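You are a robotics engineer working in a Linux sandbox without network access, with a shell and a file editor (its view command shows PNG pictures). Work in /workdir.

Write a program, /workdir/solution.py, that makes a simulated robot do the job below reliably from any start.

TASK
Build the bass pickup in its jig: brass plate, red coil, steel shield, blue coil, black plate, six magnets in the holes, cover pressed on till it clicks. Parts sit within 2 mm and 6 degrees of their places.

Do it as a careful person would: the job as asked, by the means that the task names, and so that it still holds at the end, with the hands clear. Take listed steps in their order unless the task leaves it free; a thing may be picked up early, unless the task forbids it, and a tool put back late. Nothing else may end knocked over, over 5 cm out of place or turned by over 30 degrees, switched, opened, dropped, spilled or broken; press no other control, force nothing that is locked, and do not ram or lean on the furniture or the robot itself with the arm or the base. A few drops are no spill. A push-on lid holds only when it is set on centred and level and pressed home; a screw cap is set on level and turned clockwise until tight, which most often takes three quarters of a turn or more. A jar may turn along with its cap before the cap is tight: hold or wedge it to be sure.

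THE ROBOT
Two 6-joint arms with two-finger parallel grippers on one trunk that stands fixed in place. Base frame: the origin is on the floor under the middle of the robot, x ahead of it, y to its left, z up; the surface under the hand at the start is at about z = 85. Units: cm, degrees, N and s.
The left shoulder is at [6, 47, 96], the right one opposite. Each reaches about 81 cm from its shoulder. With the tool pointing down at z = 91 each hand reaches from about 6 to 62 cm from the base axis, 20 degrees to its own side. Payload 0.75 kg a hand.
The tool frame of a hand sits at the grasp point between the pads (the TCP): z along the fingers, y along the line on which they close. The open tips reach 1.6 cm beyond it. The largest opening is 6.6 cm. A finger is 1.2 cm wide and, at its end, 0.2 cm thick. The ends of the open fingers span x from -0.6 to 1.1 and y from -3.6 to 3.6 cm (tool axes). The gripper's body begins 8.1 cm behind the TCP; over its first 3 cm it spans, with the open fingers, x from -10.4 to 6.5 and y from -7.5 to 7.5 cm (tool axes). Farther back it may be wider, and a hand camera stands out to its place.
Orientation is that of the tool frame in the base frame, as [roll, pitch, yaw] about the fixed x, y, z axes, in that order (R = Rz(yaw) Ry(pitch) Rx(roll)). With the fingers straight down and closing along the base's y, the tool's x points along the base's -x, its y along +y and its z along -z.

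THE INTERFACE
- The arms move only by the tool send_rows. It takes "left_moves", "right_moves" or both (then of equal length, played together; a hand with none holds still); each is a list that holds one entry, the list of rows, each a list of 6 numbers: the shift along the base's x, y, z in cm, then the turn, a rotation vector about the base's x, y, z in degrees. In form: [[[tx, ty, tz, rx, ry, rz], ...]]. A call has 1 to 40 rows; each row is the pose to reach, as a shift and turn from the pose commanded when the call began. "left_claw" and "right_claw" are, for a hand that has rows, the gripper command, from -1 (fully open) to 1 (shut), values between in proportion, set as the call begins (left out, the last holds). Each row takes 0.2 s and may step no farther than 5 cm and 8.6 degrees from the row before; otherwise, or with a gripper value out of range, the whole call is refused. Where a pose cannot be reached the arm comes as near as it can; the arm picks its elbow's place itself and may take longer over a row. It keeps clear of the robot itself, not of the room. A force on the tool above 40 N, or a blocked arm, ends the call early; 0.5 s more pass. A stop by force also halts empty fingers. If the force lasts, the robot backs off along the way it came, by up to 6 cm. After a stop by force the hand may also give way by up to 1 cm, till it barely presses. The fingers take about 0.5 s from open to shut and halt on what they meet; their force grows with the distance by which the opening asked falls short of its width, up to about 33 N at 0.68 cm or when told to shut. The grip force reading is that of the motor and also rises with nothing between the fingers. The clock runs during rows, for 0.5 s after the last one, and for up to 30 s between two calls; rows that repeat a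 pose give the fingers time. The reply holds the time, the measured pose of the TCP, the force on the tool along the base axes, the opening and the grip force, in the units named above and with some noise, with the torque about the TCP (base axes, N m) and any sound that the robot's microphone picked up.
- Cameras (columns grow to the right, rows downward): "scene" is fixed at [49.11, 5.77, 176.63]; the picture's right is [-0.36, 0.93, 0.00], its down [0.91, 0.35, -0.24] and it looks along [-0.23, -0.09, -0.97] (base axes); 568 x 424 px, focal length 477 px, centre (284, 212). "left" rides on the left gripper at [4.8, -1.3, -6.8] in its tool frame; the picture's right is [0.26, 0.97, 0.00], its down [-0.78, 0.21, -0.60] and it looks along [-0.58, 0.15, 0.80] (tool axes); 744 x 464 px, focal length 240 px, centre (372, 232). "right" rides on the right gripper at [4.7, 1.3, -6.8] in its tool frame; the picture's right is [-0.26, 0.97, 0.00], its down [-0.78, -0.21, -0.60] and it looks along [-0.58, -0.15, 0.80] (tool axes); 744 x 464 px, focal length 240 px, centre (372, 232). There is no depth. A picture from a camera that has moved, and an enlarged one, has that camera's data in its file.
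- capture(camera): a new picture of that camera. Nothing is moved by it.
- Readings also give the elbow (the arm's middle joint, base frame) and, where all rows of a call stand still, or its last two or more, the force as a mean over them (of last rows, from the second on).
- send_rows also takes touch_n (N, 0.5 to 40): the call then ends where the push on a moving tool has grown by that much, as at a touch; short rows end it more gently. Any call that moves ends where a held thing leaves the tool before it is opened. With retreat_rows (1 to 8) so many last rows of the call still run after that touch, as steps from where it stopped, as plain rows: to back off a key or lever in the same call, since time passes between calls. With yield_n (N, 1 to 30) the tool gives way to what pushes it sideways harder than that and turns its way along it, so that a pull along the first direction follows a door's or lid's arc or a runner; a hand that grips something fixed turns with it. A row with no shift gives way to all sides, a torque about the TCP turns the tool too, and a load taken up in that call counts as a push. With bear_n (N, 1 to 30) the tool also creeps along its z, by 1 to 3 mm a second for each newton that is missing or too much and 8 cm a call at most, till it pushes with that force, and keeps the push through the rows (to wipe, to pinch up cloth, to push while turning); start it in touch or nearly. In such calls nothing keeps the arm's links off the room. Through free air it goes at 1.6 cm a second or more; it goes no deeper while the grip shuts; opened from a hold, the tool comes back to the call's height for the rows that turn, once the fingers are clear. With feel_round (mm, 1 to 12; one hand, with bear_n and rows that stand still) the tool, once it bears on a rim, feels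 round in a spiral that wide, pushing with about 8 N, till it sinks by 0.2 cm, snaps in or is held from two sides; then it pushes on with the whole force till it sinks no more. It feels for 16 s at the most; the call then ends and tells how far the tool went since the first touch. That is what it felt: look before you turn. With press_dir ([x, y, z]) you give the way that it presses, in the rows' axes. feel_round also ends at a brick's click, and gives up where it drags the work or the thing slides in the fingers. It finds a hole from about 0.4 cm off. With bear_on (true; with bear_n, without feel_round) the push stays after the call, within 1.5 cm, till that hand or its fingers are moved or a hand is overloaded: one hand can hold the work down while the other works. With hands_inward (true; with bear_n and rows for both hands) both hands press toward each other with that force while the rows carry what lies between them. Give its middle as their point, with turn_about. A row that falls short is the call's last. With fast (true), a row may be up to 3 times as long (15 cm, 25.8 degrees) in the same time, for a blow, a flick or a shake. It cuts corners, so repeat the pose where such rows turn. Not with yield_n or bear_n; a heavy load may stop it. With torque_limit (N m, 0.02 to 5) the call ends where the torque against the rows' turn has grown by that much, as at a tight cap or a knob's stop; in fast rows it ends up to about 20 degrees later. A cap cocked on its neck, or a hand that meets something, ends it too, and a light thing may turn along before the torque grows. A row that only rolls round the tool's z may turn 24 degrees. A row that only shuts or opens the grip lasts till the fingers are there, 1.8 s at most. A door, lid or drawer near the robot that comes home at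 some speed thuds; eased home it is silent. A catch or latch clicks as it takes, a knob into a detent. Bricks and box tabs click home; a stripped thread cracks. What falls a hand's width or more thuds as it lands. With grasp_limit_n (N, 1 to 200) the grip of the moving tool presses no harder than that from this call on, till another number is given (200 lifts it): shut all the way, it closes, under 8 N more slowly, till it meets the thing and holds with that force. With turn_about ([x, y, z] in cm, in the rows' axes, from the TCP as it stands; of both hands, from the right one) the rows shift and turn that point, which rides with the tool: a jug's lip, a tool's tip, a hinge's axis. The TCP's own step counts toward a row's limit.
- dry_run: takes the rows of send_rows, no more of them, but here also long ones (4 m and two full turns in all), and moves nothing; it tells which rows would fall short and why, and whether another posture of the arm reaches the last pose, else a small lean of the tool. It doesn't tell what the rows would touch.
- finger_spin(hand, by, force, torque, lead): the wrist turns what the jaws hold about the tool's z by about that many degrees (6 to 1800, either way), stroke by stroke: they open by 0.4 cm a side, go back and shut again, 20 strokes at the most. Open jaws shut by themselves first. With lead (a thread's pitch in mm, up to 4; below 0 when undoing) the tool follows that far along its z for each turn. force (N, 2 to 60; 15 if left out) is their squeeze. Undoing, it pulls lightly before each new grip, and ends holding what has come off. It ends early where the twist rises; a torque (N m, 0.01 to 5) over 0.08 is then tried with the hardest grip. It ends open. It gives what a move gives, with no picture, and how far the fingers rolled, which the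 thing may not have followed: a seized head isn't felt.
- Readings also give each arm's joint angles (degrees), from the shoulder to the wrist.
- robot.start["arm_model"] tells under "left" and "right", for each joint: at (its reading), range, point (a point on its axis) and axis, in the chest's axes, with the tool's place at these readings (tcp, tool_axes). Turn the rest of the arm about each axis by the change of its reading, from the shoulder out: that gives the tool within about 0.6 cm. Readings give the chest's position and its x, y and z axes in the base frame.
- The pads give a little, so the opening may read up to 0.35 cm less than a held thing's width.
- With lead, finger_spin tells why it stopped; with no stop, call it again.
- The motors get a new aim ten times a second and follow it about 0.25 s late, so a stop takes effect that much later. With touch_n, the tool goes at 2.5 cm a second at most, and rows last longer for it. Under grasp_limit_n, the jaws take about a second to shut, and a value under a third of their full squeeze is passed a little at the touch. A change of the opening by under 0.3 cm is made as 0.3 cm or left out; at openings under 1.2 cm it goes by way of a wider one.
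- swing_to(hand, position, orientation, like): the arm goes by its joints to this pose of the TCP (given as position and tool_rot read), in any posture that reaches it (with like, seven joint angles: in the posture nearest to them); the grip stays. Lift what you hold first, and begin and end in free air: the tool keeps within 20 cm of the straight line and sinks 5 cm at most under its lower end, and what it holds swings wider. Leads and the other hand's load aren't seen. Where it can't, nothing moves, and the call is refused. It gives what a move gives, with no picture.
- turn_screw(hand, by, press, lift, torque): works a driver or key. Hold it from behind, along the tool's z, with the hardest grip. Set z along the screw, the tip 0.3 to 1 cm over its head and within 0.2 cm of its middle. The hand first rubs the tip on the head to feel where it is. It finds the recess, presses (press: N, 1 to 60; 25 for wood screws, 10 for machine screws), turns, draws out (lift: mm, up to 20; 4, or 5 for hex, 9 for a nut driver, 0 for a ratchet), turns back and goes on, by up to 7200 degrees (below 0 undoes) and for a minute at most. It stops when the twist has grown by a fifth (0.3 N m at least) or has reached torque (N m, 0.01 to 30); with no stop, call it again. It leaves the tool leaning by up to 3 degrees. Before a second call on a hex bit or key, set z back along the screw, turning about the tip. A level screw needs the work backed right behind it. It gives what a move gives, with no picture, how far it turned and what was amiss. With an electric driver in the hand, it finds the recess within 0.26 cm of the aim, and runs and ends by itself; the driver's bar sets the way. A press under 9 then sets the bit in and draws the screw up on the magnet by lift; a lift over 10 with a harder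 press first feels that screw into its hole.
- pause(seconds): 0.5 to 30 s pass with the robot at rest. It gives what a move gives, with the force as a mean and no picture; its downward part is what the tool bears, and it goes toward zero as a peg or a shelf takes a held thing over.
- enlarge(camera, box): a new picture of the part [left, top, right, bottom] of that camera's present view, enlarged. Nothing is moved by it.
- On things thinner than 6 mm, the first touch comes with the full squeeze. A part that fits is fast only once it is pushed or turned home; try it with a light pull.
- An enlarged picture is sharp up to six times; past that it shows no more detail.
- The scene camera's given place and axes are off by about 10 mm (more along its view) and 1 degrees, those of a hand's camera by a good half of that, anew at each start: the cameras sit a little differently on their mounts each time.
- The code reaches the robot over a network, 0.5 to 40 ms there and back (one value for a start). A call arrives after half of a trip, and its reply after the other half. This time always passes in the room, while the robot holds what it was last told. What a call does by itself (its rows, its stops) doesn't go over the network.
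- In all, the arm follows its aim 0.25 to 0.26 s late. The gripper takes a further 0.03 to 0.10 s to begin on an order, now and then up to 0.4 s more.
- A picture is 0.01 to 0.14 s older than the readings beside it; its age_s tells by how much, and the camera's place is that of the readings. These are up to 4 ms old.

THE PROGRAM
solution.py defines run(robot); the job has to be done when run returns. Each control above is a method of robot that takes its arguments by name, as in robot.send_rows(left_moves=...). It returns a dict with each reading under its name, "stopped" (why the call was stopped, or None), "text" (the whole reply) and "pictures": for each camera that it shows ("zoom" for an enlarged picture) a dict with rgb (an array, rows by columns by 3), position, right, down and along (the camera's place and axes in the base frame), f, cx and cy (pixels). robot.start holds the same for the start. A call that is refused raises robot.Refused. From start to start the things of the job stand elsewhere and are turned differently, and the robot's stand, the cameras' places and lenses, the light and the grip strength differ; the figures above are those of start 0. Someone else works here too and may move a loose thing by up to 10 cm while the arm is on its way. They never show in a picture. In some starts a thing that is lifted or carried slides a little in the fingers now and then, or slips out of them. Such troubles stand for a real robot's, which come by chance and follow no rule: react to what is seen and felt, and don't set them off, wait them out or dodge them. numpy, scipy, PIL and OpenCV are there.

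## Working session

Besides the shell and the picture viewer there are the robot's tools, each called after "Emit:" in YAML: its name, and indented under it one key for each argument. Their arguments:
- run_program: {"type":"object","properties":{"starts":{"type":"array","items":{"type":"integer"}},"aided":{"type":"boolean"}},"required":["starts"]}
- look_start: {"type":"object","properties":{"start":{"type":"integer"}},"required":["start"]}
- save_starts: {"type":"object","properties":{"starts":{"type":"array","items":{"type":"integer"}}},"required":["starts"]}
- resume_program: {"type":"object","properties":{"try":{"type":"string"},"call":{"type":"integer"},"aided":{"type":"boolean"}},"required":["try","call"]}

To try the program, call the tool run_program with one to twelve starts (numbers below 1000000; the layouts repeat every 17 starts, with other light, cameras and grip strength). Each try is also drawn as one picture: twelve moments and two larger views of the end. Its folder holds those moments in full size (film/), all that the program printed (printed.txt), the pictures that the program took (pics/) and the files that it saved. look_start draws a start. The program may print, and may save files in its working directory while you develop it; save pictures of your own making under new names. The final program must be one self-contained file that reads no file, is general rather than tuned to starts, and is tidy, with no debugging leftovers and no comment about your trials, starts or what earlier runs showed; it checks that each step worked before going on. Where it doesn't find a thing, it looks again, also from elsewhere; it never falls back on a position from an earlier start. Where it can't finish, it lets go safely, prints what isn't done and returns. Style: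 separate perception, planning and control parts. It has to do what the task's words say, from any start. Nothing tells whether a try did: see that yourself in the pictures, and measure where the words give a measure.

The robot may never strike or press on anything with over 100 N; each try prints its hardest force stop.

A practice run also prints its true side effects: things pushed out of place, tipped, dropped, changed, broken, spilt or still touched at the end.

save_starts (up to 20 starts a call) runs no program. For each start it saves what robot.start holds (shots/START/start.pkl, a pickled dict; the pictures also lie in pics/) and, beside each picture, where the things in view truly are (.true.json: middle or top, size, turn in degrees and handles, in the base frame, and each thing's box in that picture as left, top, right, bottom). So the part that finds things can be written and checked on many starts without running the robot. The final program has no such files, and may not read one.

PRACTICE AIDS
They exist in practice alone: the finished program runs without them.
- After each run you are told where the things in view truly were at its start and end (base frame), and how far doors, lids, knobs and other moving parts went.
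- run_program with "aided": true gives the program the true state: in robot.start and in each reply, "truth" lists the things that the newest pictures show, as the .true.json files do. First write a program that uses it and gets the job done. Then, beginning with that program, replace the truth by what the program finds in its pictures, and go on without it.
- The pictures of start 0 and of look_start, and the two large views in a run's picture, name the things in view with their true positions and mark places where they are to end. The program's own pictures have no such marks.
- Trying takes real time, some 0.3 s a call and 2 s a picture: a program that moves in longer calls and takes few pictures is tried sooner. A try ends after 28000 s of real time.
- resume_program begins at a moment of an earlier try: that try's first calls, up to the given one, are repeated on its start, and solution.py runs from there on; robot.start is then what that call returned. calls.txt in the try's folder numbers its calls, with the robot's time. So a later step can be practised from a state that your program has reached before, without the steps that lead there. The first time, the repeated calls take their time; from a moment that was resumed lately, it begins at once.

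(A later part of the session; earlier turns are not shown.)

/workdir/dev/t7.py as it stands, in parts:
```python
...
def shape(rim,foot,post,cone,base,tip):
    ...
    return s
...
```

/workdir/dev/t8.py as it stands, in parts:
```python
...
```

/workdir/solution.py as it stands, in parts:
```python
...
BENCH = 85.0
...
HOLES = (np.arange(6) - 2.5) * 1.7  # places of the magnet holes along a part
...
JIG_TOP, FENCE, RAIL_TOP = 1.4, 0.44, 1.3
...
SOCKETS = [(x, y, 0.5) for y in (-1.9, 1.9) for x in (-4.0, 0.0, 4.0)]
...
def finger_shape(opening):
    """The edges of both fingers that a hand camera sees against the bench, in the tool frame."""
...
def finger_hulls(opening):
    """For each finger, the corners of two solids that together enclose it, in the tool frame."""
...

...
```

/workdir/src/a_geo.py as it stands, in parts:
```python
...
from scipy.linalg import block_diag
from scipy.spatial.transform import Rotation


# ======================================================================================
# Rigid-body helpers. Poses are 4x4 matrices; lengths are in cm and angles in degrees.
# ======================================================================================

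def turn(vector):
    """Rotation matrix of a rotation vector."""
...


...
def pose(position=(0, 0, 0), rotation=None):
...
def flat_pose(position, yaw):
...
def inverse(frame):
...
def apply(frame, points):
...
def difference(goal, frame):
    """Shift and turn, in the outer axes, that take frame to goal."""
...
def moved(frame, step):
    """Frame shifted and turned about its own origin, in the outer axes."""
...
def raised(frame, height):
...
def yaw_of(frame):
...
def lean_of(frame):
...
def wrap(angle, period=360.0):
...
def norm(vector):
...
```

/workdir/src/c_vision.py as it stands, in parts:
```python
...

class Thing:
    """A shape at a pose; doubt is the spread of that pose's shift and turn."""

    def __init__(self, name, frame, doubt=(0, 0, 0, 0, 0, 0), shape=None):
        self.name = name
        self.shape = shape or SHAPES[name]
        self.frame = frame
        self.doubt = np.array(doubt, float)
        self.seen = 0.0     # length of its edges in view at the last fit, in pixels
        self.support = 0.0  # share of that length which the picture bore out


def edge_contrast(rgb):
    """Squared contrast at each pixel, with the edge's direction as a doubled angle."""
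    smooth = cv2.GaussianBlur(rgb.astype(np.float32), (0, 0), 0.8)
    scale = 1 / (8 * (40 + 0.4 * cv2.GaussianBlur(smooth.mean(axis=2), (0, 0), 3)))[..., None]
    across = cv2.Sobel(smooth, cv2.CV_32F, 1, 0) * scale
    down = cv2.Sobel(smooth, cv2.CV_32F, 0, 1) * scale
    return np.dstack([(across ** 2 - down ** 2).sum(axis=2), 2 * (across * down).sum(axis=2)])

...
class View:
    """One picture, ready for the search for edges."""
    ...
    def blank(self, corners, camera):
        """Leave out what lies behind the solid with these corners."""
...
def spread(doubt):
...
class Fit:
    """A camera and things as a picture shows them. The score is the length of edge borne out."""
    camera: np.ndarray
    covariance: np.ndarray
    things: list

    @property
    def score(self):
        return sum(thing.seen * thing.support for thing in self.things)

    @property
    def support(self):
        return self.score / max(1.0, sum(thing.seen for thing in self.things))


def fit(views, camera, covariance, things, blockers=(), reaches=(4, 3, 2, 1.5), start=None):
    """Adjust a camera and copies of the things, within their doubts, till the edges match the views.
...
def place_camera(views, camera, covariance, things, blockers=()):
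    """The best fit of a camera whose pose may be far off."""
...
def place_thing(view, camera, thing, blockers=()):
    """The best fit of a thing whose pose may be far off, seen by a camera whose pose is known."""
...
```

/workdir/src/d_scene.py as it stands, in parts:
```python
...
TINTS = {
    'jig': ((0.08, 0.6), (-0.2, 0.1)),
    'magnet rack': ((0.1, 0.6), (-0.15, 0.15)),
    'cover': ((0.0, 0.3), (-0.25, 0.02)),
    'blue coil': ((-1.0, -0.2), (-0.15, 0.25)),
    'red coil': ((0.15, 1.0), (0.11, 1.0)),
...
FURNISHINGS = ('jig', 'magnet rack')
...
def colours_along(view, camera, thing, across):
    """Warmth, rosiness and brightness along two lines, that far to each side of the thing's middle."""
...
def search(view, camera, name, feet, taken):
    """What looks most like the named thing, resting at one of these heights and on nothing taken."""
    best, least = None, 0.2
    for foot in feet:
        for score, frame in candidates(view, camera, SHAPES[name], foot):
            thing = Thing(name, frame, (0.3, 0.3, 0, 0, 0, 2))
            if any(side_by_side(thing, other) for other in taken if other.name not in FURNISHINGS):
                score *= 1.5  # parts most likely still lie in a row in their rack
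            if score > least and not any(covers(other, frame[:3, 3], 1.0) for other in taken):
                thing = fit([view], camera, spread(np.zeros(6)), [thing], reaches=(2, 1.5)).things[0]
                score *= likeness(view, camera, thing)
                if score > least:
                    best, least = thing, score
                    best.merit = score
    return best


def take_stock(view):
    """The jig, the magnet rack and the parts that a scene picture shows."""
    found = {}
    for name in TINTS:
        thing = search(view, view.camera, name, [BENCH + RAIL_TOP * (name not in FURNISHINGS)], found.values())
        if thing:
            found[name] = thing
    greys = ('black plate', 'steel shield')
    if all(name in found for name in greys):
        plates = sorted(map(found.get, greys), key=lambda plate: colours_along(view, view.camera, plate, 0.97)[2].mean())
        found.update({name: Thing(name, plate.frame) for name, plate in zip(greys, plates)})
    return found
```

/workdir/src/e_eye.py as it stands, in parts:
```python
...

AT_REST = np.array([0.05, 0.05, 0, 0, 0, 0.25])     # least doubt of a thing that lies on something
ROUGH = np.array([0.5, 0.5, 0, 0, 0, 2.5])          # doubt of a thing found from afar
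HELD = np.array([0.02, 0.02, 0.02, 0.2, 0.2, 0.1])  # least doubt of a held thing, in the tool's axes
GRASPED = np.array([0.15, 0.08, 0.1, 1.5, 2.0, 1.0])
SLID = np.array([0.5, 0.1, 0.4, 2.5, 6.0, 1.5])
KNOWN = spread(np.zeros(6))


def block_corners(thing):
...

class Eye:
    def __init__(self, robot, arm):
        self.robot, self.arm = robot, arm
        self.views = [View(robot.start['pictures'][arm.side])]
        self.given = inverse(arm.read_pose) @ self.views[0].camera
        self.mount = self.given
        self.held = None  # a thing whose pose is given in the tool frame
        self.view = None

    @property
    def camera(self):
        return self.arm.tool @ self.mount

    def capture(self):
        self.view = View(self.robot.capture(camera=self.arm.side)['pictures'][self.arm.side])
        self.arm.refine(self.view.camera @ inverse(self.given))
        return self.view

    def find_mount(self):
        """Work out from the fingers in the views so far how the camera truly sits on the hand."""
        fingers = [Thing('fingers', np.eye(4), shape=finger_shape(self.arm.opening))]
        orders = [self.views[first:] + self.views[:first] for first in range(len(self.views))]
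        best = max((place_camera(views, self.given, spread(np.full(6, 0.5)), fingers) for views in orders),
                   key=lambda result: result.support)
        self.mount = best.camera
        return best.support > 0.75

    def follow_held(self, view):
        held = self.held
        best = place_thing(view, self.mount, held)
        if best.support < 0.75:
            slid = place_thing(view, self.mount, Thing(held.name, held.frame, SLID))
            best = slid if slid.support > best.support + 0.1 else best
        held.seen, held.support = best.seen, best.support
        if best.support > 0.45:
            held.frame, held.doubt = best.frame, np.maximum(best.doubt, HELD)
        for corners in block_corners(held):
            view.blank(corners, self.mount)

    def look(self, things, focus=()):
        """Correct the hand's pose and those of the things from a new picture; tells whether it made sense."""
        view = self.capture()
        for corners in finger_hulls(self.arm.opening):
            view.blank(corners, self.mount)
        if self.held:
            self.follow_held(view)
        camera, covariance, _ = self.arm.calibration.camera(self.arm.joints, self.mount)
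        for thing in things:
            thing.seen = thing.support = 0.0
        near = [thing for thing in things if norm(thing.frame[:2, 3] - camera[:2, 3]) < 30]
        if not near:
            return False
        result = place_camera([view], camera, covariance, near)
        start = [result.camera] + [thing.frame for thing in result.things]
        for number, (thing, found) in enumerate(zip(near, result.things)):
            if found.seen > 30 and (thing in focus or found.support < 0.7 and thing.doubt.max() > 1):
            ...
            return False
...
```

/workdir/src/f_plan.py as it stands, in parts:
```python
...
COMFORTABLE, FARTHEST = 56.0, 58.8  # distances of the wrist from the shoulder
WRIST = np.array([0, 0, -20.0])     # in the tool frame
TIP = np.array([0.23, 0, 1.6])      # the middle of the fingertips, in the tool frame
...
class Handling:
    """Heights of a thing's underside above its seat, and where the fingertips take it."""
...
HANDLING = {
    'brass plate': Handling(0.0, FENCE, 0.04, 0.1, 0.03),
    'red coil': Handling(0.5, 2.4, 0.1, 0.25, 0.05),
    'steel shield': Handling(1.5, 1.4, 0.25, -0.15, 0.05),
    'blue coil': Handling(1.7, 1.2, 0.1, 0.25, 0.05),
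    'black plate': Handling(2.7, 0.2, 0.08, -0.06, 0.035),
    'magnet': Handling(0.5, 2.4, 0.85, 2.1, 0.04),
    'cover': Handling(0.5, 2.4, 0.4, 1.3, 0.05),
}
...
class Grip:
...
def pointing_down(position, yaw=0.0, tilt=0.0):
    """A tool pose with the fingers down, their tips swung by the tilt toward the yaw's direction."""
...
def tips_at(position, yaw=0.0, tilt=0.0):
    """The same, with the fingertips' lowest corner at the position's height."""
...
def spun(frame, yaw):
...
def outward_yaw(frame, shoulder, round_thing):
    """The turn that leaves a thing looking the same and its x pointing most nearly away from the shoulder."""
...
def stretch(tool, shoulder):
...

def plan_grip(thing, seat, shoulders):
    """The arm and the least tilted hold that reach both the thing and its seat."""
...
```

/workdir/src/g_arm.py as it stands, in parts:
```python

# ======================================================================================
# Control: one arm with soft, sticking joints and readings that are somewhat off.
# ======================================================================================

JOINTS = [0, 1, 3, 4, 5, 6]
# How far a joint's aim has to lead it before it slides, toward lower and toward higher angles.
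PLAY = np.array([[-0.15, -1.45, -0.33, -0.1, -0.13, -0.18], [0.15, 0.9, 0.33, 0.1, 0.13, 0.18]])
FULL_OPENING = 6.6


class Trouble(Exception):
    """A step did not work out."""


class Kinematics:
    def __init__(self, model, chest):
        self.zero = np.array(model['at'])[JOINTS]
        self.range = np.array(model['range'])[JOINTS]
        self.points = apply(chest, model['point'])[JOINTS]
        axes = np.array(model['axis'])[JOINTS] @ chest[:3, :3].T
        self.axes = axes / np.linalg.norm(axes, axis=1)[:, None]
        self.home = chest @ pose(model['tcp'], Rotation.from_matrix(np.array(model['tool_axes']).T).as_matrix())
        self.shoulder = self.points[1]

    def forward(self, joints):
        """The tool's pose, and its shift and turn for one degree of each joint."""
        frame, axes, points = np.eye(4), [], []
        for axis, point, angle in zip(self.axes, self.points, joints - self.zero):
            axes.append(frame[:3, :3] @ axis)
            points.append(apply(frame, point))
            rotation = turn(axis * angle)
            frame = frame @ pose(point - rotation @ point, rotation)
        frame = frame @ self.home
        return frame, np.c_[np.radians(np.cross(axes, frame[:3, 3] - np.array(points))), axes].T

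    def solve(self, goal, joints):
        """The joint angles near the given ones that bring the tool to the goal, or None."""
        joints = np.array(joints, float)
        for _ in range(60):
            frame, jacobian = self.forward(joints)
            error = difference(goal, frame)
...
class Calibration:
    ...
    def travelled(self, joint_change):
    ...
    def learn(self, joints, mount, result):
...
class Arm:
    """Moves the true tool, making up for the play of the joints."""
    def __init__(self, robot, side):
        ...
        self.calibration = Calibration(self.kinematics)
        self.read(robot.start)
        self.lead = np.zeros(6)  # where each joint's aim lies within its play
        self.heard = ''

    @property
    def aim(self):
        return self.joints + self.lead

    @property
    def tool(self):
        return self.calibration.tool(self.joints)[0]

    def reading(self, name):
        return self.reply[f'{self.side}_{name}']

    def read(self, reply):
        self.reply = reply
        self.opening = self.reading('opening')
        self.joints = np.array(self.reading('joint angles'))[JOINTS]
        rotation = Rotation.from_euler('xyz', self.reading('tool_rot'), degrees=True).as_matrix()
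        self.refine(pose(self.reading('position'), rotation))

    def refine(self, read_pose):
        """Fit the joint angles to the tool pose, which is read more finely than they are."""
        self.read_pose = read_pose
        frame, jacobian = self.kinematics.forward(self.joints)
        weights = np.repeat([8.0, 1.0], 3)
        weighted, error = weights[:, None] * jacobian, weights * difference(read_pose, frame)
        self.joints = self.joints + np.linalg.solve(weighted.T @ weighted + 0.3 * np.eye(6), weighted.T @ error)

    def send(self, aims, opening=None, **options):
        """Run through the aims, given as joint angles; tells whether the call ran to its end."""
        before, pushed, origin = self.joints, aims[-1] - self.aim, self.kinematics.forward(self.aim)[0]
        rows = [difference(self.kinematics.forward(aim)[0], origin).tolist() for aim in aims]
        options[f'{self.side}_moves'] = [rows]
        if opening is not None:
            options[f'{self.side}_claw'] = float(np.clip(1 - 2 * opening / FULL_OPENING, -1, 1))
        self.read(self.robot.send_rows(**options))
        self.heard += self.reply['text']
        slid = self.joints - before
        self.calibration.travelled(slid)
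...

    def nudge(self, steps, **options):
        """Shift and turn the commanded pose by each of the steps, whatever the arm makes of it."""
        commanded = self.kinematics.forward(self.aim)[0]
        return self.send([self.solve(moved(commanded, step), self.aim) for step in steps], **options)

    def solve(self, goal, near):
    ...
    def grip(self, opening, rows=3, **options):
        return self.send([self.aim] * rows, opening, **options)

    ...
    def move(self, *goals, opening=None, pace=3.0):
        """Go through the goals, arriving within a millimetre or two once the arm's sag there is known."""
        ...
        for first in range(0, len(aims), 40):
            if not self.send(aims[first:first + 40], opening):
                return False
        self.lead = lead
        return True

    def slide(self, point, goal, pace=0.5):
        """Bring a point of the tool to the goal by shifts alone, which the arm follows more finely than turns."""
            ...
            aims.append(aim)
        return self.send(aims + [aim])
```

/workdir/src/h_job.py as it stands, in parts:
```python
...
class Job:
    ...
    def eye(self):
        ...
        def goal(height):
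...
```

```bash
cd /workdir && git init -q 2>/dev/null; cp -r src /tmp/src_v1; python - <<'E'
p='src/e_eye.py';s=open(p).read()
a=s.index("class Eye:")
s=s[:a]+'''class Eye:
    def __init__(self, robot, arm):
        self.robot, self.arm = robot, arm
        self.view = View(robot.start['pictures'][arm.side])
        self.mount = inverse(arm.tool) @ self.view.camera
        self.held = None  # a thing whose pose is given in the tool frame

    @property
    def camera(self):
        return self.arm.tool @ self.mount

    def capture(self):
        self.view = View(self.robot.capture(camera=self.arm.side)['pictures'][self.arm.side])
        return self.view

    def find_mount(self, views):
        """Work out from the fingers in the views how the camera truly sits on the hand."""
        fingers = [Thing('fingers', np.eye(4), shape=finger_shape(self.arm.opening))]
        orders = [views[first:] + views[:first] for first in range(len(views))]
        best = max((place_camera(order, self.mount, spread(np.full(6, 0.5)), fingers) for order in orders),
                   key=lambda result: result.support)
        if best.support > 0.75:
            self.mount = best.camera
        return best.support > 0.75

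    def follow_held(self, things):
        held, to_tool = self.held, inverse(self.arm.tool)
        blockers = [Thing(thing.name, to_tool @ thing.frame) for thing in things if thing.name == 'black plate']
        best = place_thing(self.view, self.mount, held, blockers)
        for doubt in (GRASPED, SLID):
            if best.support < 0.85:
                slid = place_thing(self.view, self.mount, Thing(held.name, held.frame, doubt), blockers)
                best = slid if slid.support > best.support + 0.06 else best
        held.seen, held.support = best.seen, best.support
        if best.support > 0.45:
            held.frame, held.doubt = best.frame, np.maximum(best.doubt, HELD)
        for corners in block_corners(held):
            self.view.blank(corners, self.mount)

    def look(self, things, focus=()):
        """Correct the hand's pose and those of the things from a new picture; tells whether it made sense."""
        view = self.capture()
        for corners in finger_hulls(self.arm.opening):
            view.blank(corners, self.mount)
        if self.held:
            self.follow_held(things)
        camera, covariance, _ = self.arm.calibration.camera(self.arm.joints, self.mount)
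        for thing in things:
            thing.seen = thing.support = 0.0
        near = [thing for thing in things if norm(thing.frame[:2, 3] - camera[:2, 3]) < 30]
        if not near:
            return False
        result = place_camera([view], camera, covariance, near)
        start = [result.camera] + [thing.frame for thing in result.things]
        for number, (thing, found) in enumerate(zip(near, result.things)):
            if found.seen > 30 and (thing in focus or found.support < 0.7 and thing.doubt.max() > 1):
                others = [other for other in result.things if other is not found]
                again = place_thing(view, result.camera, thing, others)
                if again.support > found.support:
                    start[number + 1] = again.frame
        result = fit([view], camera, covariance, near, reaches=(3, 2, 1.5), start=start)
        for thing, found in zip(near, result.things):
            thing.seen, thing.support = found.seen, found.support
        if sum(thing.seen * thing.support for thing in near if thing.shown) < max(120, 0.3 * result.seen):
            return False
        self.arm.calibration.learn(self.arm.joints, self.mount, result)
        for thing, found in zip(near, result.things):
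            if thing.shown:
                thing.take_over(found)
        return True

    def look_closer(self, thing, guess, others):
        """Search the last picture for a thing that may lie anyhow near the guess."""
        found = place_thing(self.view, self.camera, Thing(thing.name, guess, ASTRAY),
                            [other for other in others if other is not thing])
        if found.shown and found.support > thing.support + 0.1:
            thing.doubt = ASTRAY
            thing.take_over(found)
'''
s=s.replace("""AT_REST = np.array([0.05, 0.05, 0, 0, 0, 0.25])     # least doubt of a thing that lies on something
ROUGH = np.array([0.5, 0.5, 0, 0, 0, 2.5])          # doubt of a thing found from afar
HELD = np.array([0.02, 0.02, 0.02, 0.2, 0.2, 0.1])  # least doubt of a held thing, in the tool's axes
""","""# Doubts of a thing's pose: on the bench in the base's axes, in the hand in the tool's.
ROUGH = np.array([0.5, 0.5, 0, 0, 0, 2.5])
ASTRAY = np.array([0.5, 0.5, 0.6, 3.0, 3.0, 3.0])
RELEASED = np.array([0.1, 0.1, 0.2, 1.2, 1.2, 0.5])
HELD = np.array([0.02, 0.02, 0.02, 0.2, 0.2, 0.1])
""").replace("KNOWN = spread(np.zeros(6))\n","")
open(p,'w').write(s)

p='src/c_vision.py';s=open(p).read()
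s=s.replace("""

class Thing:""","""AT_REST = np.array([0.05, 0.05, 0.03, 0.2, 0.2, 0.25])  # the doubt that remains of a loose thing


class Thing:""")
s=s.replace("""        self.support = 0.0  # share of that length which the picture bore out
""","""        self.support = 0.0  # share of that length which the picture bore out

    @property
    def shown(self):
        return self.seen > 30 and self.support > 0.5

    def take_over(self, found):
        self.frame, self.seen, self.support = found.frame, found.seen, found.support
        self.doubt = np.minimum(self.doubt, np.maximum(found.doubt, AT_REST))
""")
s=s.replace('''    """A camera and things as a picture shows them. The score is the length of edge borne out."""''','''    """A camera and things as a picture shows them."""''')
s=s.replace("""    def score(self):
        return sum(thing.seen * thing.support for thing in self.things)
""","""    def seen(self):
        return sum(thing.seen for thing in self.things)
""").replace("return self.score / max(1.0, sum(thing.seen for thing in self.things))","return sum(thing.seen * thing.support for thing in self.things) / max(1.0, self.seen)")
open(p,'w').write(s)

p='src/d_scene.py';s=open(p).read()
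s=s.replace("                    best.merit = score\n","")
s=s[:s.index("def take_stock")].rstrip()+"\n"
open(p,'w').write(s)

open('src/e_stock.py','w').write('''

# ======================================================================================
# Perception, part 4: what lies where.
# ======================================================================================

GREYS = ('black plate', 'steel shield')  # alike but for their brightness


class Stock:
    def __init__(self):
        self.loose = {}    # the jig, the magnet rack and the parts that are yet to be built in
        self.magnets = []  # those that may still stand in their rack
        self.built = []
        self.decoys = []   # finds that a closer look did not bear out

    @property
    def things(self):
        return list(self.loose.values()) + self.magnets + self.built

    @property
    def missing(self):
        done = [thing.name for thing in self.built]
        return [name for name in TINTS if name not in self.loose and name not in done]

    def add(self, thing):
        if thing.name == 'magnet':
            self.magnets.append(thing)
        else:
            self.loose[thing.name] = thing
        if thing.name == 'magnet rack':
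            self.magnets = [Thing('magnet', thing.frame @ pose(socket), ROUGH * [1, 1, 0, 0, 0, 0])
                            for socket in SOCKETS]

    def remove(self, thing):
        self.loose = {name: other for name, other in self.loose.items() if other is not thing}
        self.magnets = [other for other in self.magnets if other is not thing and thing.name != 'magnet rack']

    def complete(self, view, camera, feet):
        """Search the view for what is missing; parts may rest at any of the heights."""
        for name in self.missing:
            taken = list(self.loose.values()) + [decoy for decoy in self.decoys if decoy.name == name]
            thing = search(view, camera, name, [BENCH] if name in FURNISHINGS else feet, taken)
            if thing:
                thing.doubt = ROUGH
                self.add(thing)

    def sort_greys(self, sights):
        """Name the darker of the two grey plates black, going by all views that show both."""
        if all(name in self.loose for name in GREYS):
            plates, lead = [self.loose[name] for name in GREYS], 0.0
            for view, camera in sights:
                black, steel = (colours_along(view, camera, plate, 0.97)[2] for plate in plates)
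                if min(len(black), len(steel)) > 8:
                    lead += np.log((steel.mean() + 10) / (black.mean() + 10))
            if lead < 0:
                for name, plate in zip(GREYS, plates[::-1]):
                    self.add(Thing(name, plate.frame, plate.doubt))
''')

p='src/f_plan.py';s=open(p).read()
s=s.replace("Handling(0.5, 2.4, 0.85, 2.1, 0.04)","Handling(0.5, 2.4, 1.4, 2.1, 0.05)").replace("Handling(0.5, 2.4, 0.4, 1.3, 0.05)","Handling(0.5, 2.4, 0.4, 1.3, 0.06)")
a=s.index("def plan_grip")
s=s[:a]+'''def plan_grip(frames, spots, shoulders, round_thing):
    """The arm and the least tilted hold, with the fingertips at one of the spots, that reach the frames."""
    grips = []
    for side, shoulder in shoulders.items():
        yaws = [outward_yaw(frame, shoulder, round_thing) for frame in frames]
        for tilt in range(10 * round_thing, 41, 2):
            for spot in spots:
                hold = tips_at(spot, 0, tilt)
                reach = max(stretch(spun(frame, yaw) @ hold, shoulder) for frame, yaw in zip(frames, yaws))
                if reach < FARTHEST:
                    cost = tilt + max(0, tilt - 30) - 4 * spot[0] + 8 * max(0.0, reach - COMFORTABLE) + 0.1 * reach
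                    grips.append(Grip(side, hold, yaws[0], yaws[-1], cost))
    if not grips:
        raise Trouble('it is out of reach')
    return min(grips, key=lambda grip: grip.cost)


def plan_transfer(thing, seat, shoulders):
    magnet = thing.name == 'magnet'
    tips = max(HANDLING[thing.name].tips, BENCH - thing.frame[2, 3])
    spots = [(-back, 0, tips) for back in ([0.0] if magnet else [1.5, 2.0, 2.5])]
    return plan_grip([thing.frame, seat], spots, shoulders, magnet)


def end_heights(frame, shape, seat):
    """How high above the seat the two ends of a shape at that pose are."""
    return apply(inverse(seat) @ frame, np.outer([1, -1], [shape.size[0] / 2, 0, 0]))[:, 2]
'''
open(p,'w').write(s)

p='src/a_geo.py';s=open(p).read()
s=s.replace('''from scipy.spatial.transform import Rotation

''','''from scipy.spatial.transform import Rotation


class Trouble(Exception):
    """A step did not work out."""

''')
open(p,'w').write(s)

p='src/g_arm.py';s=open(p).read()
s=s.replace('''class Trouble(Exception):
    """A step did not work out."""


''','')
s=s.replace("# Control: one arm","# Control, part 1: one arm")
s=s.replace("FULL_OPENING = 6.6\n","""# The torques read at the shoulder and the elbow at the two ends of their play.
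SLIDING_TORQUE = {1: (4.9, -1.9), 2: (2.3, -1.4)}
FULL_OPENING = 6.6
""")
a=s.index("        self.read(robot.start)");b=s.index("    def nudge(")
s=s[:a]+'''        self.read(robot.start)
        self.lead = np.zeros(6)  # where each joint's aim lies within its play
        self.strain = 0.0        # how much of the latest descent failed to come about

    @property
    def aim(self):
        return self.joints + self.lead

    @property
    def tool(self):
        return self.calibration.tool(self.joints)[0]

    @property
    def blocked(self):
        return self.strain > 0.5

    def reading(self, name):
        return self.reply[f'{self.side}_{name}']

    def read(self, reply):
        """Take in a reply, fitting the joint angles to the tool pose, which is read more finely than they are."""
        self.reply = reply
        self.opening = self.reading('opening')
        joints = np.array(self.reading('joint angles'))[JOINTS]
        rotation = Rotation.from_euler('xyz', self.reading('tool_rot'), degrees=True).as_matrix()
        frame, jacobian = self.kinematics.forward(joints)
        weights = np.repeat([8.0, 1.0], 3)
        weighted = weights[:, None] * jacobian
        error = weights * difference(pose(self.reading('position'), rotation), frame)
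        self.joints = joints + np.linalg.solve(weighted.T @ weighted + 0.3 * np.eye(6), weighted.T @ error)

    def feel_lead(self):
        """Where the motors' torques plainly tell of another lead than the one reckoned, believe them."""
        frame, jacobian = self.kinematics.forward(self.joints)
        force = np.array(self.reading('force'))
        moment = self.reading('torque') + np.cross(frame[:3, :3] @ WRIST / 100, force)
        torques = jacobian.T @ np.r_[np.degrees(force) / 100, moment]
        for joint, ends in SLIDING_TORQUE.items():
            felt = np.interp(-torques[joint], -np.array(ends), PLAY[:, joint])
            if abs(felt - self.lead[joint]) > 0.2 + 0.12 * np.ptp(PLAY[:, joint]):
                self.lead[joint] = felt

    def send(self, aims, opening=None, **options):
        """Run through the aims, given as joint angles."""
        before, pushed, origin = self.joints, aims[-1] - self.aim, self.kinematics.forward(self.aim)[0]
        rows = [difference(self.kinematics.forward(aim)[0], origin).tolist() for aim in aims]
        options[f'{self.side}_moves'] = [rows]
        if opening is not None:
            options[f'{self.side}_claw'] = float(np.clip(1 - 2 * opening / FULL_OPENING, -1, 1))
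        try:
            self.read(self.robot.send_rows(**options))
        except self.robot.Refused as refusal:
            raise Trouble(f'a move was refused: {refusal}') from refusal
        slid = self.joints - before
        self.calibration.travelled(slid)
        self.lead = np.clip(self.lead + pushed - slid * ((np.abs(slid) < 0.1) | (slid * pushed < 0)), *PLAY)
        self.feel_lead()
        self.strain = 0.0
        if self.reply['stopped'] and 'bear_n' not in options:
            raise Trouble(f"the {self.side} hand was stopped: {self.reply['stopped']}")

'''+s[b:]
s=s.replace("        return self.send([self.solve(moved","        self.send([self.solve(moved").replace("        return self.send([self.aim] * rows","        self.send([self.aim] * rows")
s=s.replace("""            if not self.send(aims[first:first + 40], opening):
                return False
        self.lead = lead
        return True
""","""            self.send(aims[first:first + 40], opening)
        self.lead = lead
        self.feel_lead()
""")
s=s.replace("""        return self.send(aims + [aim])
""","""        strain, drop = self.strain, start[2] - goal[2]
        self.send(aims + [aim])
        sunk = start[2] - apply(self.tool, point)[2]
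        if sunk < 0.6 * drop or drop < 0.1:
            self.strain = max(0.0, strain + drop - sunk)
""")
open(p,'w').write(s)

open('src/h_hand.py','w').write('''

# ======================================================================================
# Control, part 2: a hand that takes things and sets them down, guided by its camera.
# ======================================================================================

CRUISE = BENCH + 7.5  # nothing on the way reaches up to this height


class Hand:
    def __init__(self, robot, side, stock):
        self.arm = Arm(robot, side)
        self.eye = Eye(robot, self.arm)
        self.stock = stock
        self.shoulder = self.arm.kinematics.shoulder

    @property
    def holding(self):
        held = self.eye.held
        return held is not None and abs(self.arm.opening - held.shape.size[1] + 0.1) < 0.35

    @property
    def held_frame(self):
        return self.arm.tool @ self.eye.held.frame

    def parking(self, out=42):
        return pointing_down([27, np.sign(self.shoulder[1]) * out, BENCH + 21])

    def look(self, *focus):
        if self.eye.held and not self.holding:
            raise Trouble(f'the {self.eye.held.name} slipped out')
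        return self.eye.look(self.stock.things, focus)

    def calibrate(self):
        """Go aside, noting on the way how the camera sees the fingers."""
        views = [self.eye.view]
        for outs in ((24, 33, 42), (20, 30, 42)):
            for out in outs:
                self.arm.move(self.parking(out))
                views.append(self.eye.capture())
            if self.eye.find_mount(views):
                return
        raise Trouble(f'the {self.arm.side} camera does not show its fingers')

    def travel(self, goal, opening=None):
        """Go up, across and down; a wide turn leads through the heading away from the shoulder."""
        start = self.arm.tool
        below = self.eye.held.frame[:3, 3] if self.eye.held else TIP
        over = [raised(frame, max(0.0, CRUISE - apply(frame, below)[2])) for frame in (start, goal)]
        change = difference(over[1], over[0])
        if norm(change[3:]) > 120:
            yaw = outward_yaw(spun(start, 180), self.shoulder, True)
            over.insert(1, moved(over[0], np.r_[change[:3] / 2, 0, 0, -yaw]))
        self.arm.move(*over, goal, opening=opening)

    def rise(self, height):
        self.arm.slide(TIP, apply(self.arm.tool, TIP) + [0, 0, height], pace=0.75)

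    def settle(self, local, goal, leeway, depth_leeway, turn_leeway=np.inf, tries=4):
        """Steer a frame that rides on the tool to the goal, by the readings."""
        arm = self.arm
        for _ in range(tries):
            error = difference(goal, arm.tool @ local)
            askew = norm(error[3:] * [0.4, 0.4, 1]) > turn_leeway
            if arm.blocked or norm(error[:2]) < leeway and abs(error[2]) < depth_leeway and not askew:
                return
            target = raised(goal, -error[2]) if 0 < error[2] < depth_leeway else goal
            if askew:
                arm.move(target @ inverse(local), pace=1.0)
            else:
                arm.slide(local[:3, 3], target[:3, 3])

    def sink(self, local, goal, stride=0.4):
        """Lower a frame that rides on the tool to the goal in short steps, unless it is blocked."""
        arm, point = self.arm, local[:3, 3]
        for _ in range(16):
            error = goal[:3, 3] - apply(arm.tool, point)
            if arm.blocked or error[2] > -0.04:
                return
            arm.slide(point, apply(arm.tool, point) + np.r_[0.5 * error[:2], max(error[2], -stride) - 0.02])

    def confirm(self, thing):
        """Make sure that the thing is where it is thought to be."""
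        self.look(thing)
        if thing.support < 0.6:
            self.eye.look_closer(thing, thing.frame, self.stock.things)
        if not thing.shown:
            raise Missing(thing)

    def take(self, thing, grip):
        arm, local = self.arm, inverse(grip.hold)
        thing.frame = spun(thing.frame, grip.take_yaw)
        clear = max(0.4, thing.shape.blocks[0][1][2] - apply(grip.hold, TIP)[2])
        self.travel(raised(thing.frame @ grip.hold, clear + 5.0), opening=FULL_OPENING)
        self.confirm(thing)
        arm.move(raised(thing.frame @ grip.hold, clear + 1.8), opening=thing.shape.size[1] + 1.6)
        self.settle(local, raised(thing.frame, clear + 0.7), 0.25, 0.4, 1.0)
        self.confirm(thing)
        self.settle(local, raised(thing.frame, clear), 0.15, 0.3, tries=2)
        self.sink(local, raised(thing.frame, 0.3), stride=0.8)
        self.sink(local, thing.frame, stride=0.2)
        if difference(thing.frame, arm.tool @ local)[2] < -0.35:
            raise Trouble(f'the fingers do not get down beside the {thing.name}')
        arm.grip(0, rows=4)
        self.eye.held = Thing(thing.name, inverse(arm.tool) @ thing.frame, GRASPED)
        if not self.holding:
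            self.eye.held = None
            raise Trouble(f'the fingers missed the {thing.name}')
        self.stock.remove(thing)
        self.rise(3.0)

    def wiggle(self, seat):
        """Rub the held thing to and fro over its seat, so that it drops in."""
        sways = [(0.55, 0), (-0.55, 0), (0, 0.45), (0, -0.45), (0.3, 0.3), (-0.3, -0.3), (0, 0)]
        self.arm.nudge([seat[:3, :2] @ sway for sway in sways for _ in range(2)])

    def enter(self, seat_of, handling, offset):
        """Line the held thing up and lower it a little way in; gives how high its ends still are."""
        held = self.eye.held
        self.settle(held.frame, raised(seat_of(), handling.entry + 1.0), 0.25, 0.4, 0.35)
        self.settle(held.frame, raised(seat_of(), handling.entry + 0.45), 0.15, 0.25, tries=2)
        if not self.look() or not held.shown:
            raise Trouble(f'the {held.name} and its place cannot be made out')
        seat = seat_of() @ pose(offset)
        self.settle(held.frame, raised(seat, handling.entry + 0.15), handling.leeway, 0.09, tries=7)
        begun = raised(seat, max(handling.release, handling.entry - 0.6))
        self.sink(held.frame, begun)
        self.look()
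        if held.name == 'brass plate' and end_heights(self.held_frame, held.shape, begun).max() > 0.2:
            self.wiggle(seat)
            self.sink(held.frame, begun)
            self.look()
        return end_heights(self.held_frame, held.shape, begun)

    def insert(self, seat_of, handling):
        """Bring the held thing down into its seat, trying a little to the side where it catches."""
        held, offset = self.eye.held, np.zeros(3)
        self.travel(raised(seat_of(), handling.entry + 3.0) @ inverse(held.frame))
        for attempt in range(6):
            self.look()
            heights = self.enter(seat_of, handling, offset)
            if heights.max() < 0.25:
                self.sink(held.frame, raised(seat_of(), handling.release))
                return
            self.rise(1.8)
            offset = 0.06 * attempt ** 0.3 * turn([0, 0, 100 * (attempt - 1)]) @ [np.sign(heights[1] - heights[0]), 0, 0]
        raise Trouble(f'the {held.name} does not go into its place')

    def release(self):
        """Open the fingers a little; gives the thing, where it was let go."""
        thing = Thing(self.eye.held.name, self.held_frame, RELEASED)
        self.eye.held = None
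        self.arm.grip(thing.shape.size[1] + 0.7)
        return thing

    def set_down(self, frame):
        """Lower the held thing onto whatever is at the frame, and let go."""
        held = self.eye.held
        self.travel(raised(frame, 3.0) @ inverse(held.frame))
        self.look()
        self.settle(held.frame, raised(frame, 1.2), 0.05, 0.2, 1.0, tries=7)
        self.sink(held.frame, raised(frame, 0.05))
        return self.release()

    def withdraw(self):
        self.rise(2.5)
        self.arm.move(raised(self.arm.tool, 2.0), opening=FULL_OPENING)

    def press(self, spot, opening, forces):
        """Press down at a tool pose, ever harder; tells whether something was heard to snap home."""
        self.travel(raised(spot, 3.0), opening=opening)
        self.look()
        self.settle(np.eye(4), raised(spot, 0.7), 0.1, 0.25, 1.5)
        snapped = False
        for force in forces:
            if not snapped:
                self.arm.nudge([np.zeros(3)] * 10, bear_n=force, press_dir=[0, 0, -1])
                snapped = any(sound in self.arm.reply['text'] for sound in ('snap', 'click'))
        self.arm.move(raised(self.arm.tool, 5.0))
        return snapped
''')
s=open('src/a_geo.py').read().replace('''    """A step did not work out."""
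''','''    """A step did not work out."""


class Missing(Trouble):
    def __init__(self, thing):
        super().__init__(f'the {thing.name} is not where it was')
        self.thing = thing
''');open('src/a_geo.py','w').write(s)

import os;os.remove('src/h_job.py')
open('src/i_job.py','w').write('''

# ======================================================================================
# The job.
# ======================================================================================

LAYERS = ('brass plate', 'red coil', 'steel shield', 'blue coil', 'black plate')
ATTEMPTS = 6


class Job:
    def __init__(self, robot):
        self.robot = robot
        self.stock = Stock()
        self.hands = {side: Hand(robot, side, self.stock) for side in ('left', 'right')}
        self.shoulders = {side: hand.shoulder for side, hand in self.hands.items()}
        self.hand = None  # the one that is over the bench
        self.top = None   # what the next part is lined up with

    def use(self, side):
        """Leave the room over the bench to this hand, or to none."""
        if self.hand not in (None, self.hands.get(side)):
            self.hand.travel(self.hand.parking(), opening=FULL_OPENING)
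        self.hand = self.hands.get(side)
        return self.hand

    def survey(self):
        """Find what is missing with the scene camera, then check it all and search on with the hands' cameras."""
        stock = self.stock
        self.use(None)
        scene = View(self.robot.capture(camera='scene')['pictures']['scene'])
        stock.complete(scene, scene.camera, [BENCH + RAIL_TOP])
        if 'jig' in stock.missing:
            raise Trouble('the jig is not to be seen')
        jig, sights, shown, hidden_from = stock.loose['jig'], [(scene, scene.camera)], set(), set()
        for side in self.hands:
            hand = self.use(side)
            for ahead, height in ((0, 17), (4, 12)):
                place = jig.frame[:2, 3] + [ahead, 4 * np.sign(hand.shoulder[1])]
                hand.travel(pointing_down([*place, BENCH + height], 0, 10))
                if not hand.look(jig):
                    raise Trouble('the bench cannot be made out')
                sights.append((hand.eye.view, hand.eye.camera))
                shown |= {thing for thing in stock.loose.values() if thing.shown}
                hidden_from |= {thing for thing in stock.loose.values() if thing.seen > 150}
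            jig.doubt = np.zeros(6)
        for thing in hidden_from - shown:
            stock.remove(thing)
        for view, camera in sights[1:]:
            stock.complete(view, camera, [BENCH + RAIL_TOP, BENCH])
        stock.sort_greys(sights)
        self.top = self.top or jig

    def seat(self, name, along=0.0):
        jig = self.stock.loose['jig'].frame
        yaw = yaw_of(jig) + wrap(yaw_of(self.top.frame) - yaw_of(jig), 180)
        return flat_pose([*self.top.frame[:2, 3], BENCH + JIG_TOP + HANDLING[name].level], yaw) @ pose([along, 0, 0])

    def locate(self, name):
        stock = self.stock
        if not (stock.magnets if name == 'magnet' else name in stock.loose):
            self.survey()
        if name == 'magnet' and stock.magnets:
            return max(stock.magnets, key=lambda magnet: magnet.frame[1, 3])
        if name not in stock.loose:
            raise Trouble(f'the {name} is not to be found')
        return stock.loose[name]

    def inspect(self, thing, seat):
        """Look at a thing that should now lie in its seat; tells whether it does."""
        let_go, thing.frame, thing.doubt = thing.frame, seat, RELEASED
        self.hand.look(thing)
        if thing.support < 0.7:
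            self.hand.eye.look_closer(thing, let_go, self.stock.things)
        error = difference(thing.frame, seat)
        highest = end_heights(thing.frame, thing.shape, seat).max()
        return thing.shown and norm(error[:2]) < 0.2 and highest < (0.6 if thing.name == 'cover' else 0.24)

    def press(self, thing, forces):
        magnet = thing.name == 'magnet'
        grip = plan_grip([thing.frame], [(0, 0, thing.shape.blocks[0][1][2])], self.shoulders, magnet)
        opening = 0.0 if magnet else thing.shape.size[1] - 1.1
        return self.use(grip.side).press(spun(thing.frame, grip.take_yaw) @ grip.hold, opening, forces)

    def transfer(self, thing, along):
        grip = plan_transfer(thing, self.seat(thing.name, along), self.shoulders)
        hand = self.use(grip.side)

        def seat_of():
            return spun(self.seat(thing.name, along), grip.seat_yaw)

        try:
            hand.take(thing, grip)
            hand.insert(seat_of, HANDLING[thing.name])
        except Trouble:
            if hand.holding:
                self.stock.add(hand.set_down(thing.frame))
            hand.eye.held = None
            hand.withdraw()
            raise
        thing = hand.release()
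        self.stock.add(thing)
        seated = self.inspect(thing, seat_of())
        hand.withdraw()
        if not seated and thing.shown and thing.name != 'brass plate':
            self.press(thing, [6])
            seated = self.inspect(thing, seat_of())
        if not seated:
            raise Trouble(f'the {thing.name} did not settle in its place')
        self.stock.remove(thing)
        self.stock.built.append(thing)
        thing.frame = flat_pose([*thing.frame[:2, 3], seat_of()[2, 3]], yaw_of(thing.frame))
        thing.doubt = AT_REST * [1, 1, 0, 0, 0, 1]
        return thing

    def install(self, name, along=0.0):
        for _ in range(ATTEMPTS):
            try:
                return self.transfer(self.locate(name), along)
            except Trouble as trouble:
                print(f'Trying again, as {trouble}.')
                if isinstance(trouble, Missing):
                    self.stock.remove(trouble.thing)
                    if name == 'magnet' and not self.stock.loose['magnet rack'].shown:
                        self.stock.remove(self.stock.loose['magnet rack'])
        raise Trouble(f'the {name} could not be put in its place')

    def build(self):
        for hand in self.hands.values():
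            hand.calibrate()
        self.survey()
        for name in LAYERS:
            self.top = self.install(name)
        for along in sorted(HOLES, key=lambda along: -self.seat('magnet', along)[1, 3]):
            self.install('magnet', along)
        cover = self.install('cover')
        if not any(self.press(cover, [16, 24, 30]) for _ in range(3)):
            raise Trouble('the cover did not click home')


def run(robot):
    job = Job(robot)
    try:
        job.build()
        print('The pickup is built.')
    except Trouble as trouble:
        print(f'Not done: {trouble}.')
    job.use(None)
''')
E
cat > dev/hooks.py <<'E'


# ---- dev hooks ----
import pickle,os,time
np.set_printoptions(precision=2,suppress=True,linewidth=220)
LOG=[];NL=[0];TRUTH=[None];NC=[0];OUT=open('trace.txt','w');SUM=[]
def say(*a):OUT.write(' '.join(str(x) for x in a)+'\n');OUT.flush()
_print=print
def print(*a):say('##',*a);_print('c%d'%NC[0],*a)
_look=Eye.look
def look(self,things,focus=(),**k):
    pre=dict(things=[(t.name,t.frame,t.doubt) for t in things],focus=[things.index(f) for f in focus if f in things],held=self.held and (self.held.name,self.held.frame,self.held.doubt),state=self.arm.calibration.state.copy(),cov=self.arm.calibration.covariance.copy(),mount=self.mount,side=self.arm.side,opening=self.arm.opening)
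    was=self.arm.tool
    ok=_look(self,things,focus,**k);NL[0]+=1
    a=self.arm
    s='  L%d c%d %s ok=%d d=%s'%(NL[0],NC[0],a.side[0],ok,difference(a.tool,was))
    s+=' '+' '.join('%s:%d/%d'%(t.name[:3],t.seen,100*t.support) for t in things if t.seen>100 and(t.support<.55 or t.name=='jig') or t in focus)
    if self.held:s+=' held %d/%d %s'%(self.held.seen,100*self.held.support,difference(self.held.frame,pre['held'][1]))
    for t in focus:
        if t in things:s+=' moved %s'%difference(t.frame,pre['things'][things.index(t)][1])
    say(s)
    v=self.view
    pre.update(q=a.joints,n=NL[0],png=cv2.imencode('.png',v.rgb)[1],camera=v.camera,f=v.focal,c=v.centre,post=[(t.name,t.frame) for t in things],sup=[(t.seen,t.support) for t in things],postheld=self.held and self.held.frame,tool=a.tool,truth=TRUTH[0])
    pickle.dump(pre,open('look%03d.pkl'%NL[0],'wb'))
    return ok
Eye.look=look
_lc=Eye.look_closer
def lc(self,thing,*a):
    f=thing.frame;_lc(self,thing,*a);say('  closer',thing.name,'%d/%d'%(thing.seen,100*thing.support),difference(thing.frame,f))
Eye.look_closer=lc
_send=Arm.send
def send(self,aims,opening=None,**o):
    b=(self.aim.copy(),self.joints.copy(),self.lead.copy())
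    try:_send(self,aims,opening,**o)
    finally:
        LOG.append(dict(side=self.side,before=b,aims=np.array(aims),q=self.joints,lead=self.lead,f=self.reading('force'),m=self.reading('torque'),t=self.reply['time'],text=self.reply['text'],c=NC[0]))
        x='|'.join(l for l in self.reply['text'].split('\n') if not l.startswith(('left_','right_','chest','time','left joints allow','right joints allow')))
        if x or o:say('  !! c%d'%NC[0],o.get('bear_n',''),self.reply['stopped'],x)
        if opening==0:say('  shut: opening %.2f force %.1f'%(self.opening,self.reading('grasp_force')))
Arm.send=send
def _steer(name):
    f=getattr(Hand,name)
    def g(self,local,goal,*a,**k):
        n=len(LOG);f(self,local,goal,*a,**k);say('  '+name,*a[:1],'n=%d'%(len(LOG)-n),difference(goal,self.arm.tool@local),'B'*self.arm.blocked)
    setattr(Hand,name,g)
_steer('settle');_steer('sink')
def _wrap(C,name,res=False):
    f=getattr(C,name)
    def g(self,*a,**k):
        if not res:say('==',name,*[x.name if isinstance(x,Thing) else '%s tilt %.0f'%(x.side,180-lean_of(x.hold)) if isinstance(x,Grip) else '' for x in a],'c%d t=%d'%(NC[0],LOG[-1]['t']))
        r=f(self,*a,**k)
        if res:say('=>',name,r)
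        if name=='take':SUM.append(' '+a[0].name[:3]+':')
        if name=='enter':SUM.append('x' if r.max()>=.25 else 'o')
        if name=='wiggle':SUM.append('w')
        if name=='inspect' and not r:SUM.append('!')
        return r
    setattr(C,name,g)
for n in('take','insert','press','wiggle','set_down'):_wrap(Hand,n)
_wrap(Job,'survey');_wrap(Hand,'enter',True);_wrap(Job,'inspect',True)
class Proxy:
    def __init__(s,r):s.r=r;s.start=r.start;s.Refused=r.Refused
    def __getattr__(s,n):
        def f(**k):
            o=getattr(s.r,n)(**k);NC[0]+=1
            if n=='capture':
                TRUTH[0]=o.get('truth')
                if NC[0]<3:say(list(o))
            return o
        return f
_run=run
def run(robot):
    try:_run(Proxy(robot))
    finally:pickle.dump(LOG,open('log.pkl','wb'));_print(''.join(SUM))
E
sed -i 's/KNOWN/spread(np.zeros(6))/' dev/t8.py; dev/build.sh dev/hooks.py; python -m pyflakes solution.py 2>&1 | head
```

```text
1531 solution.py
python3.13: No module named pyflakes
```

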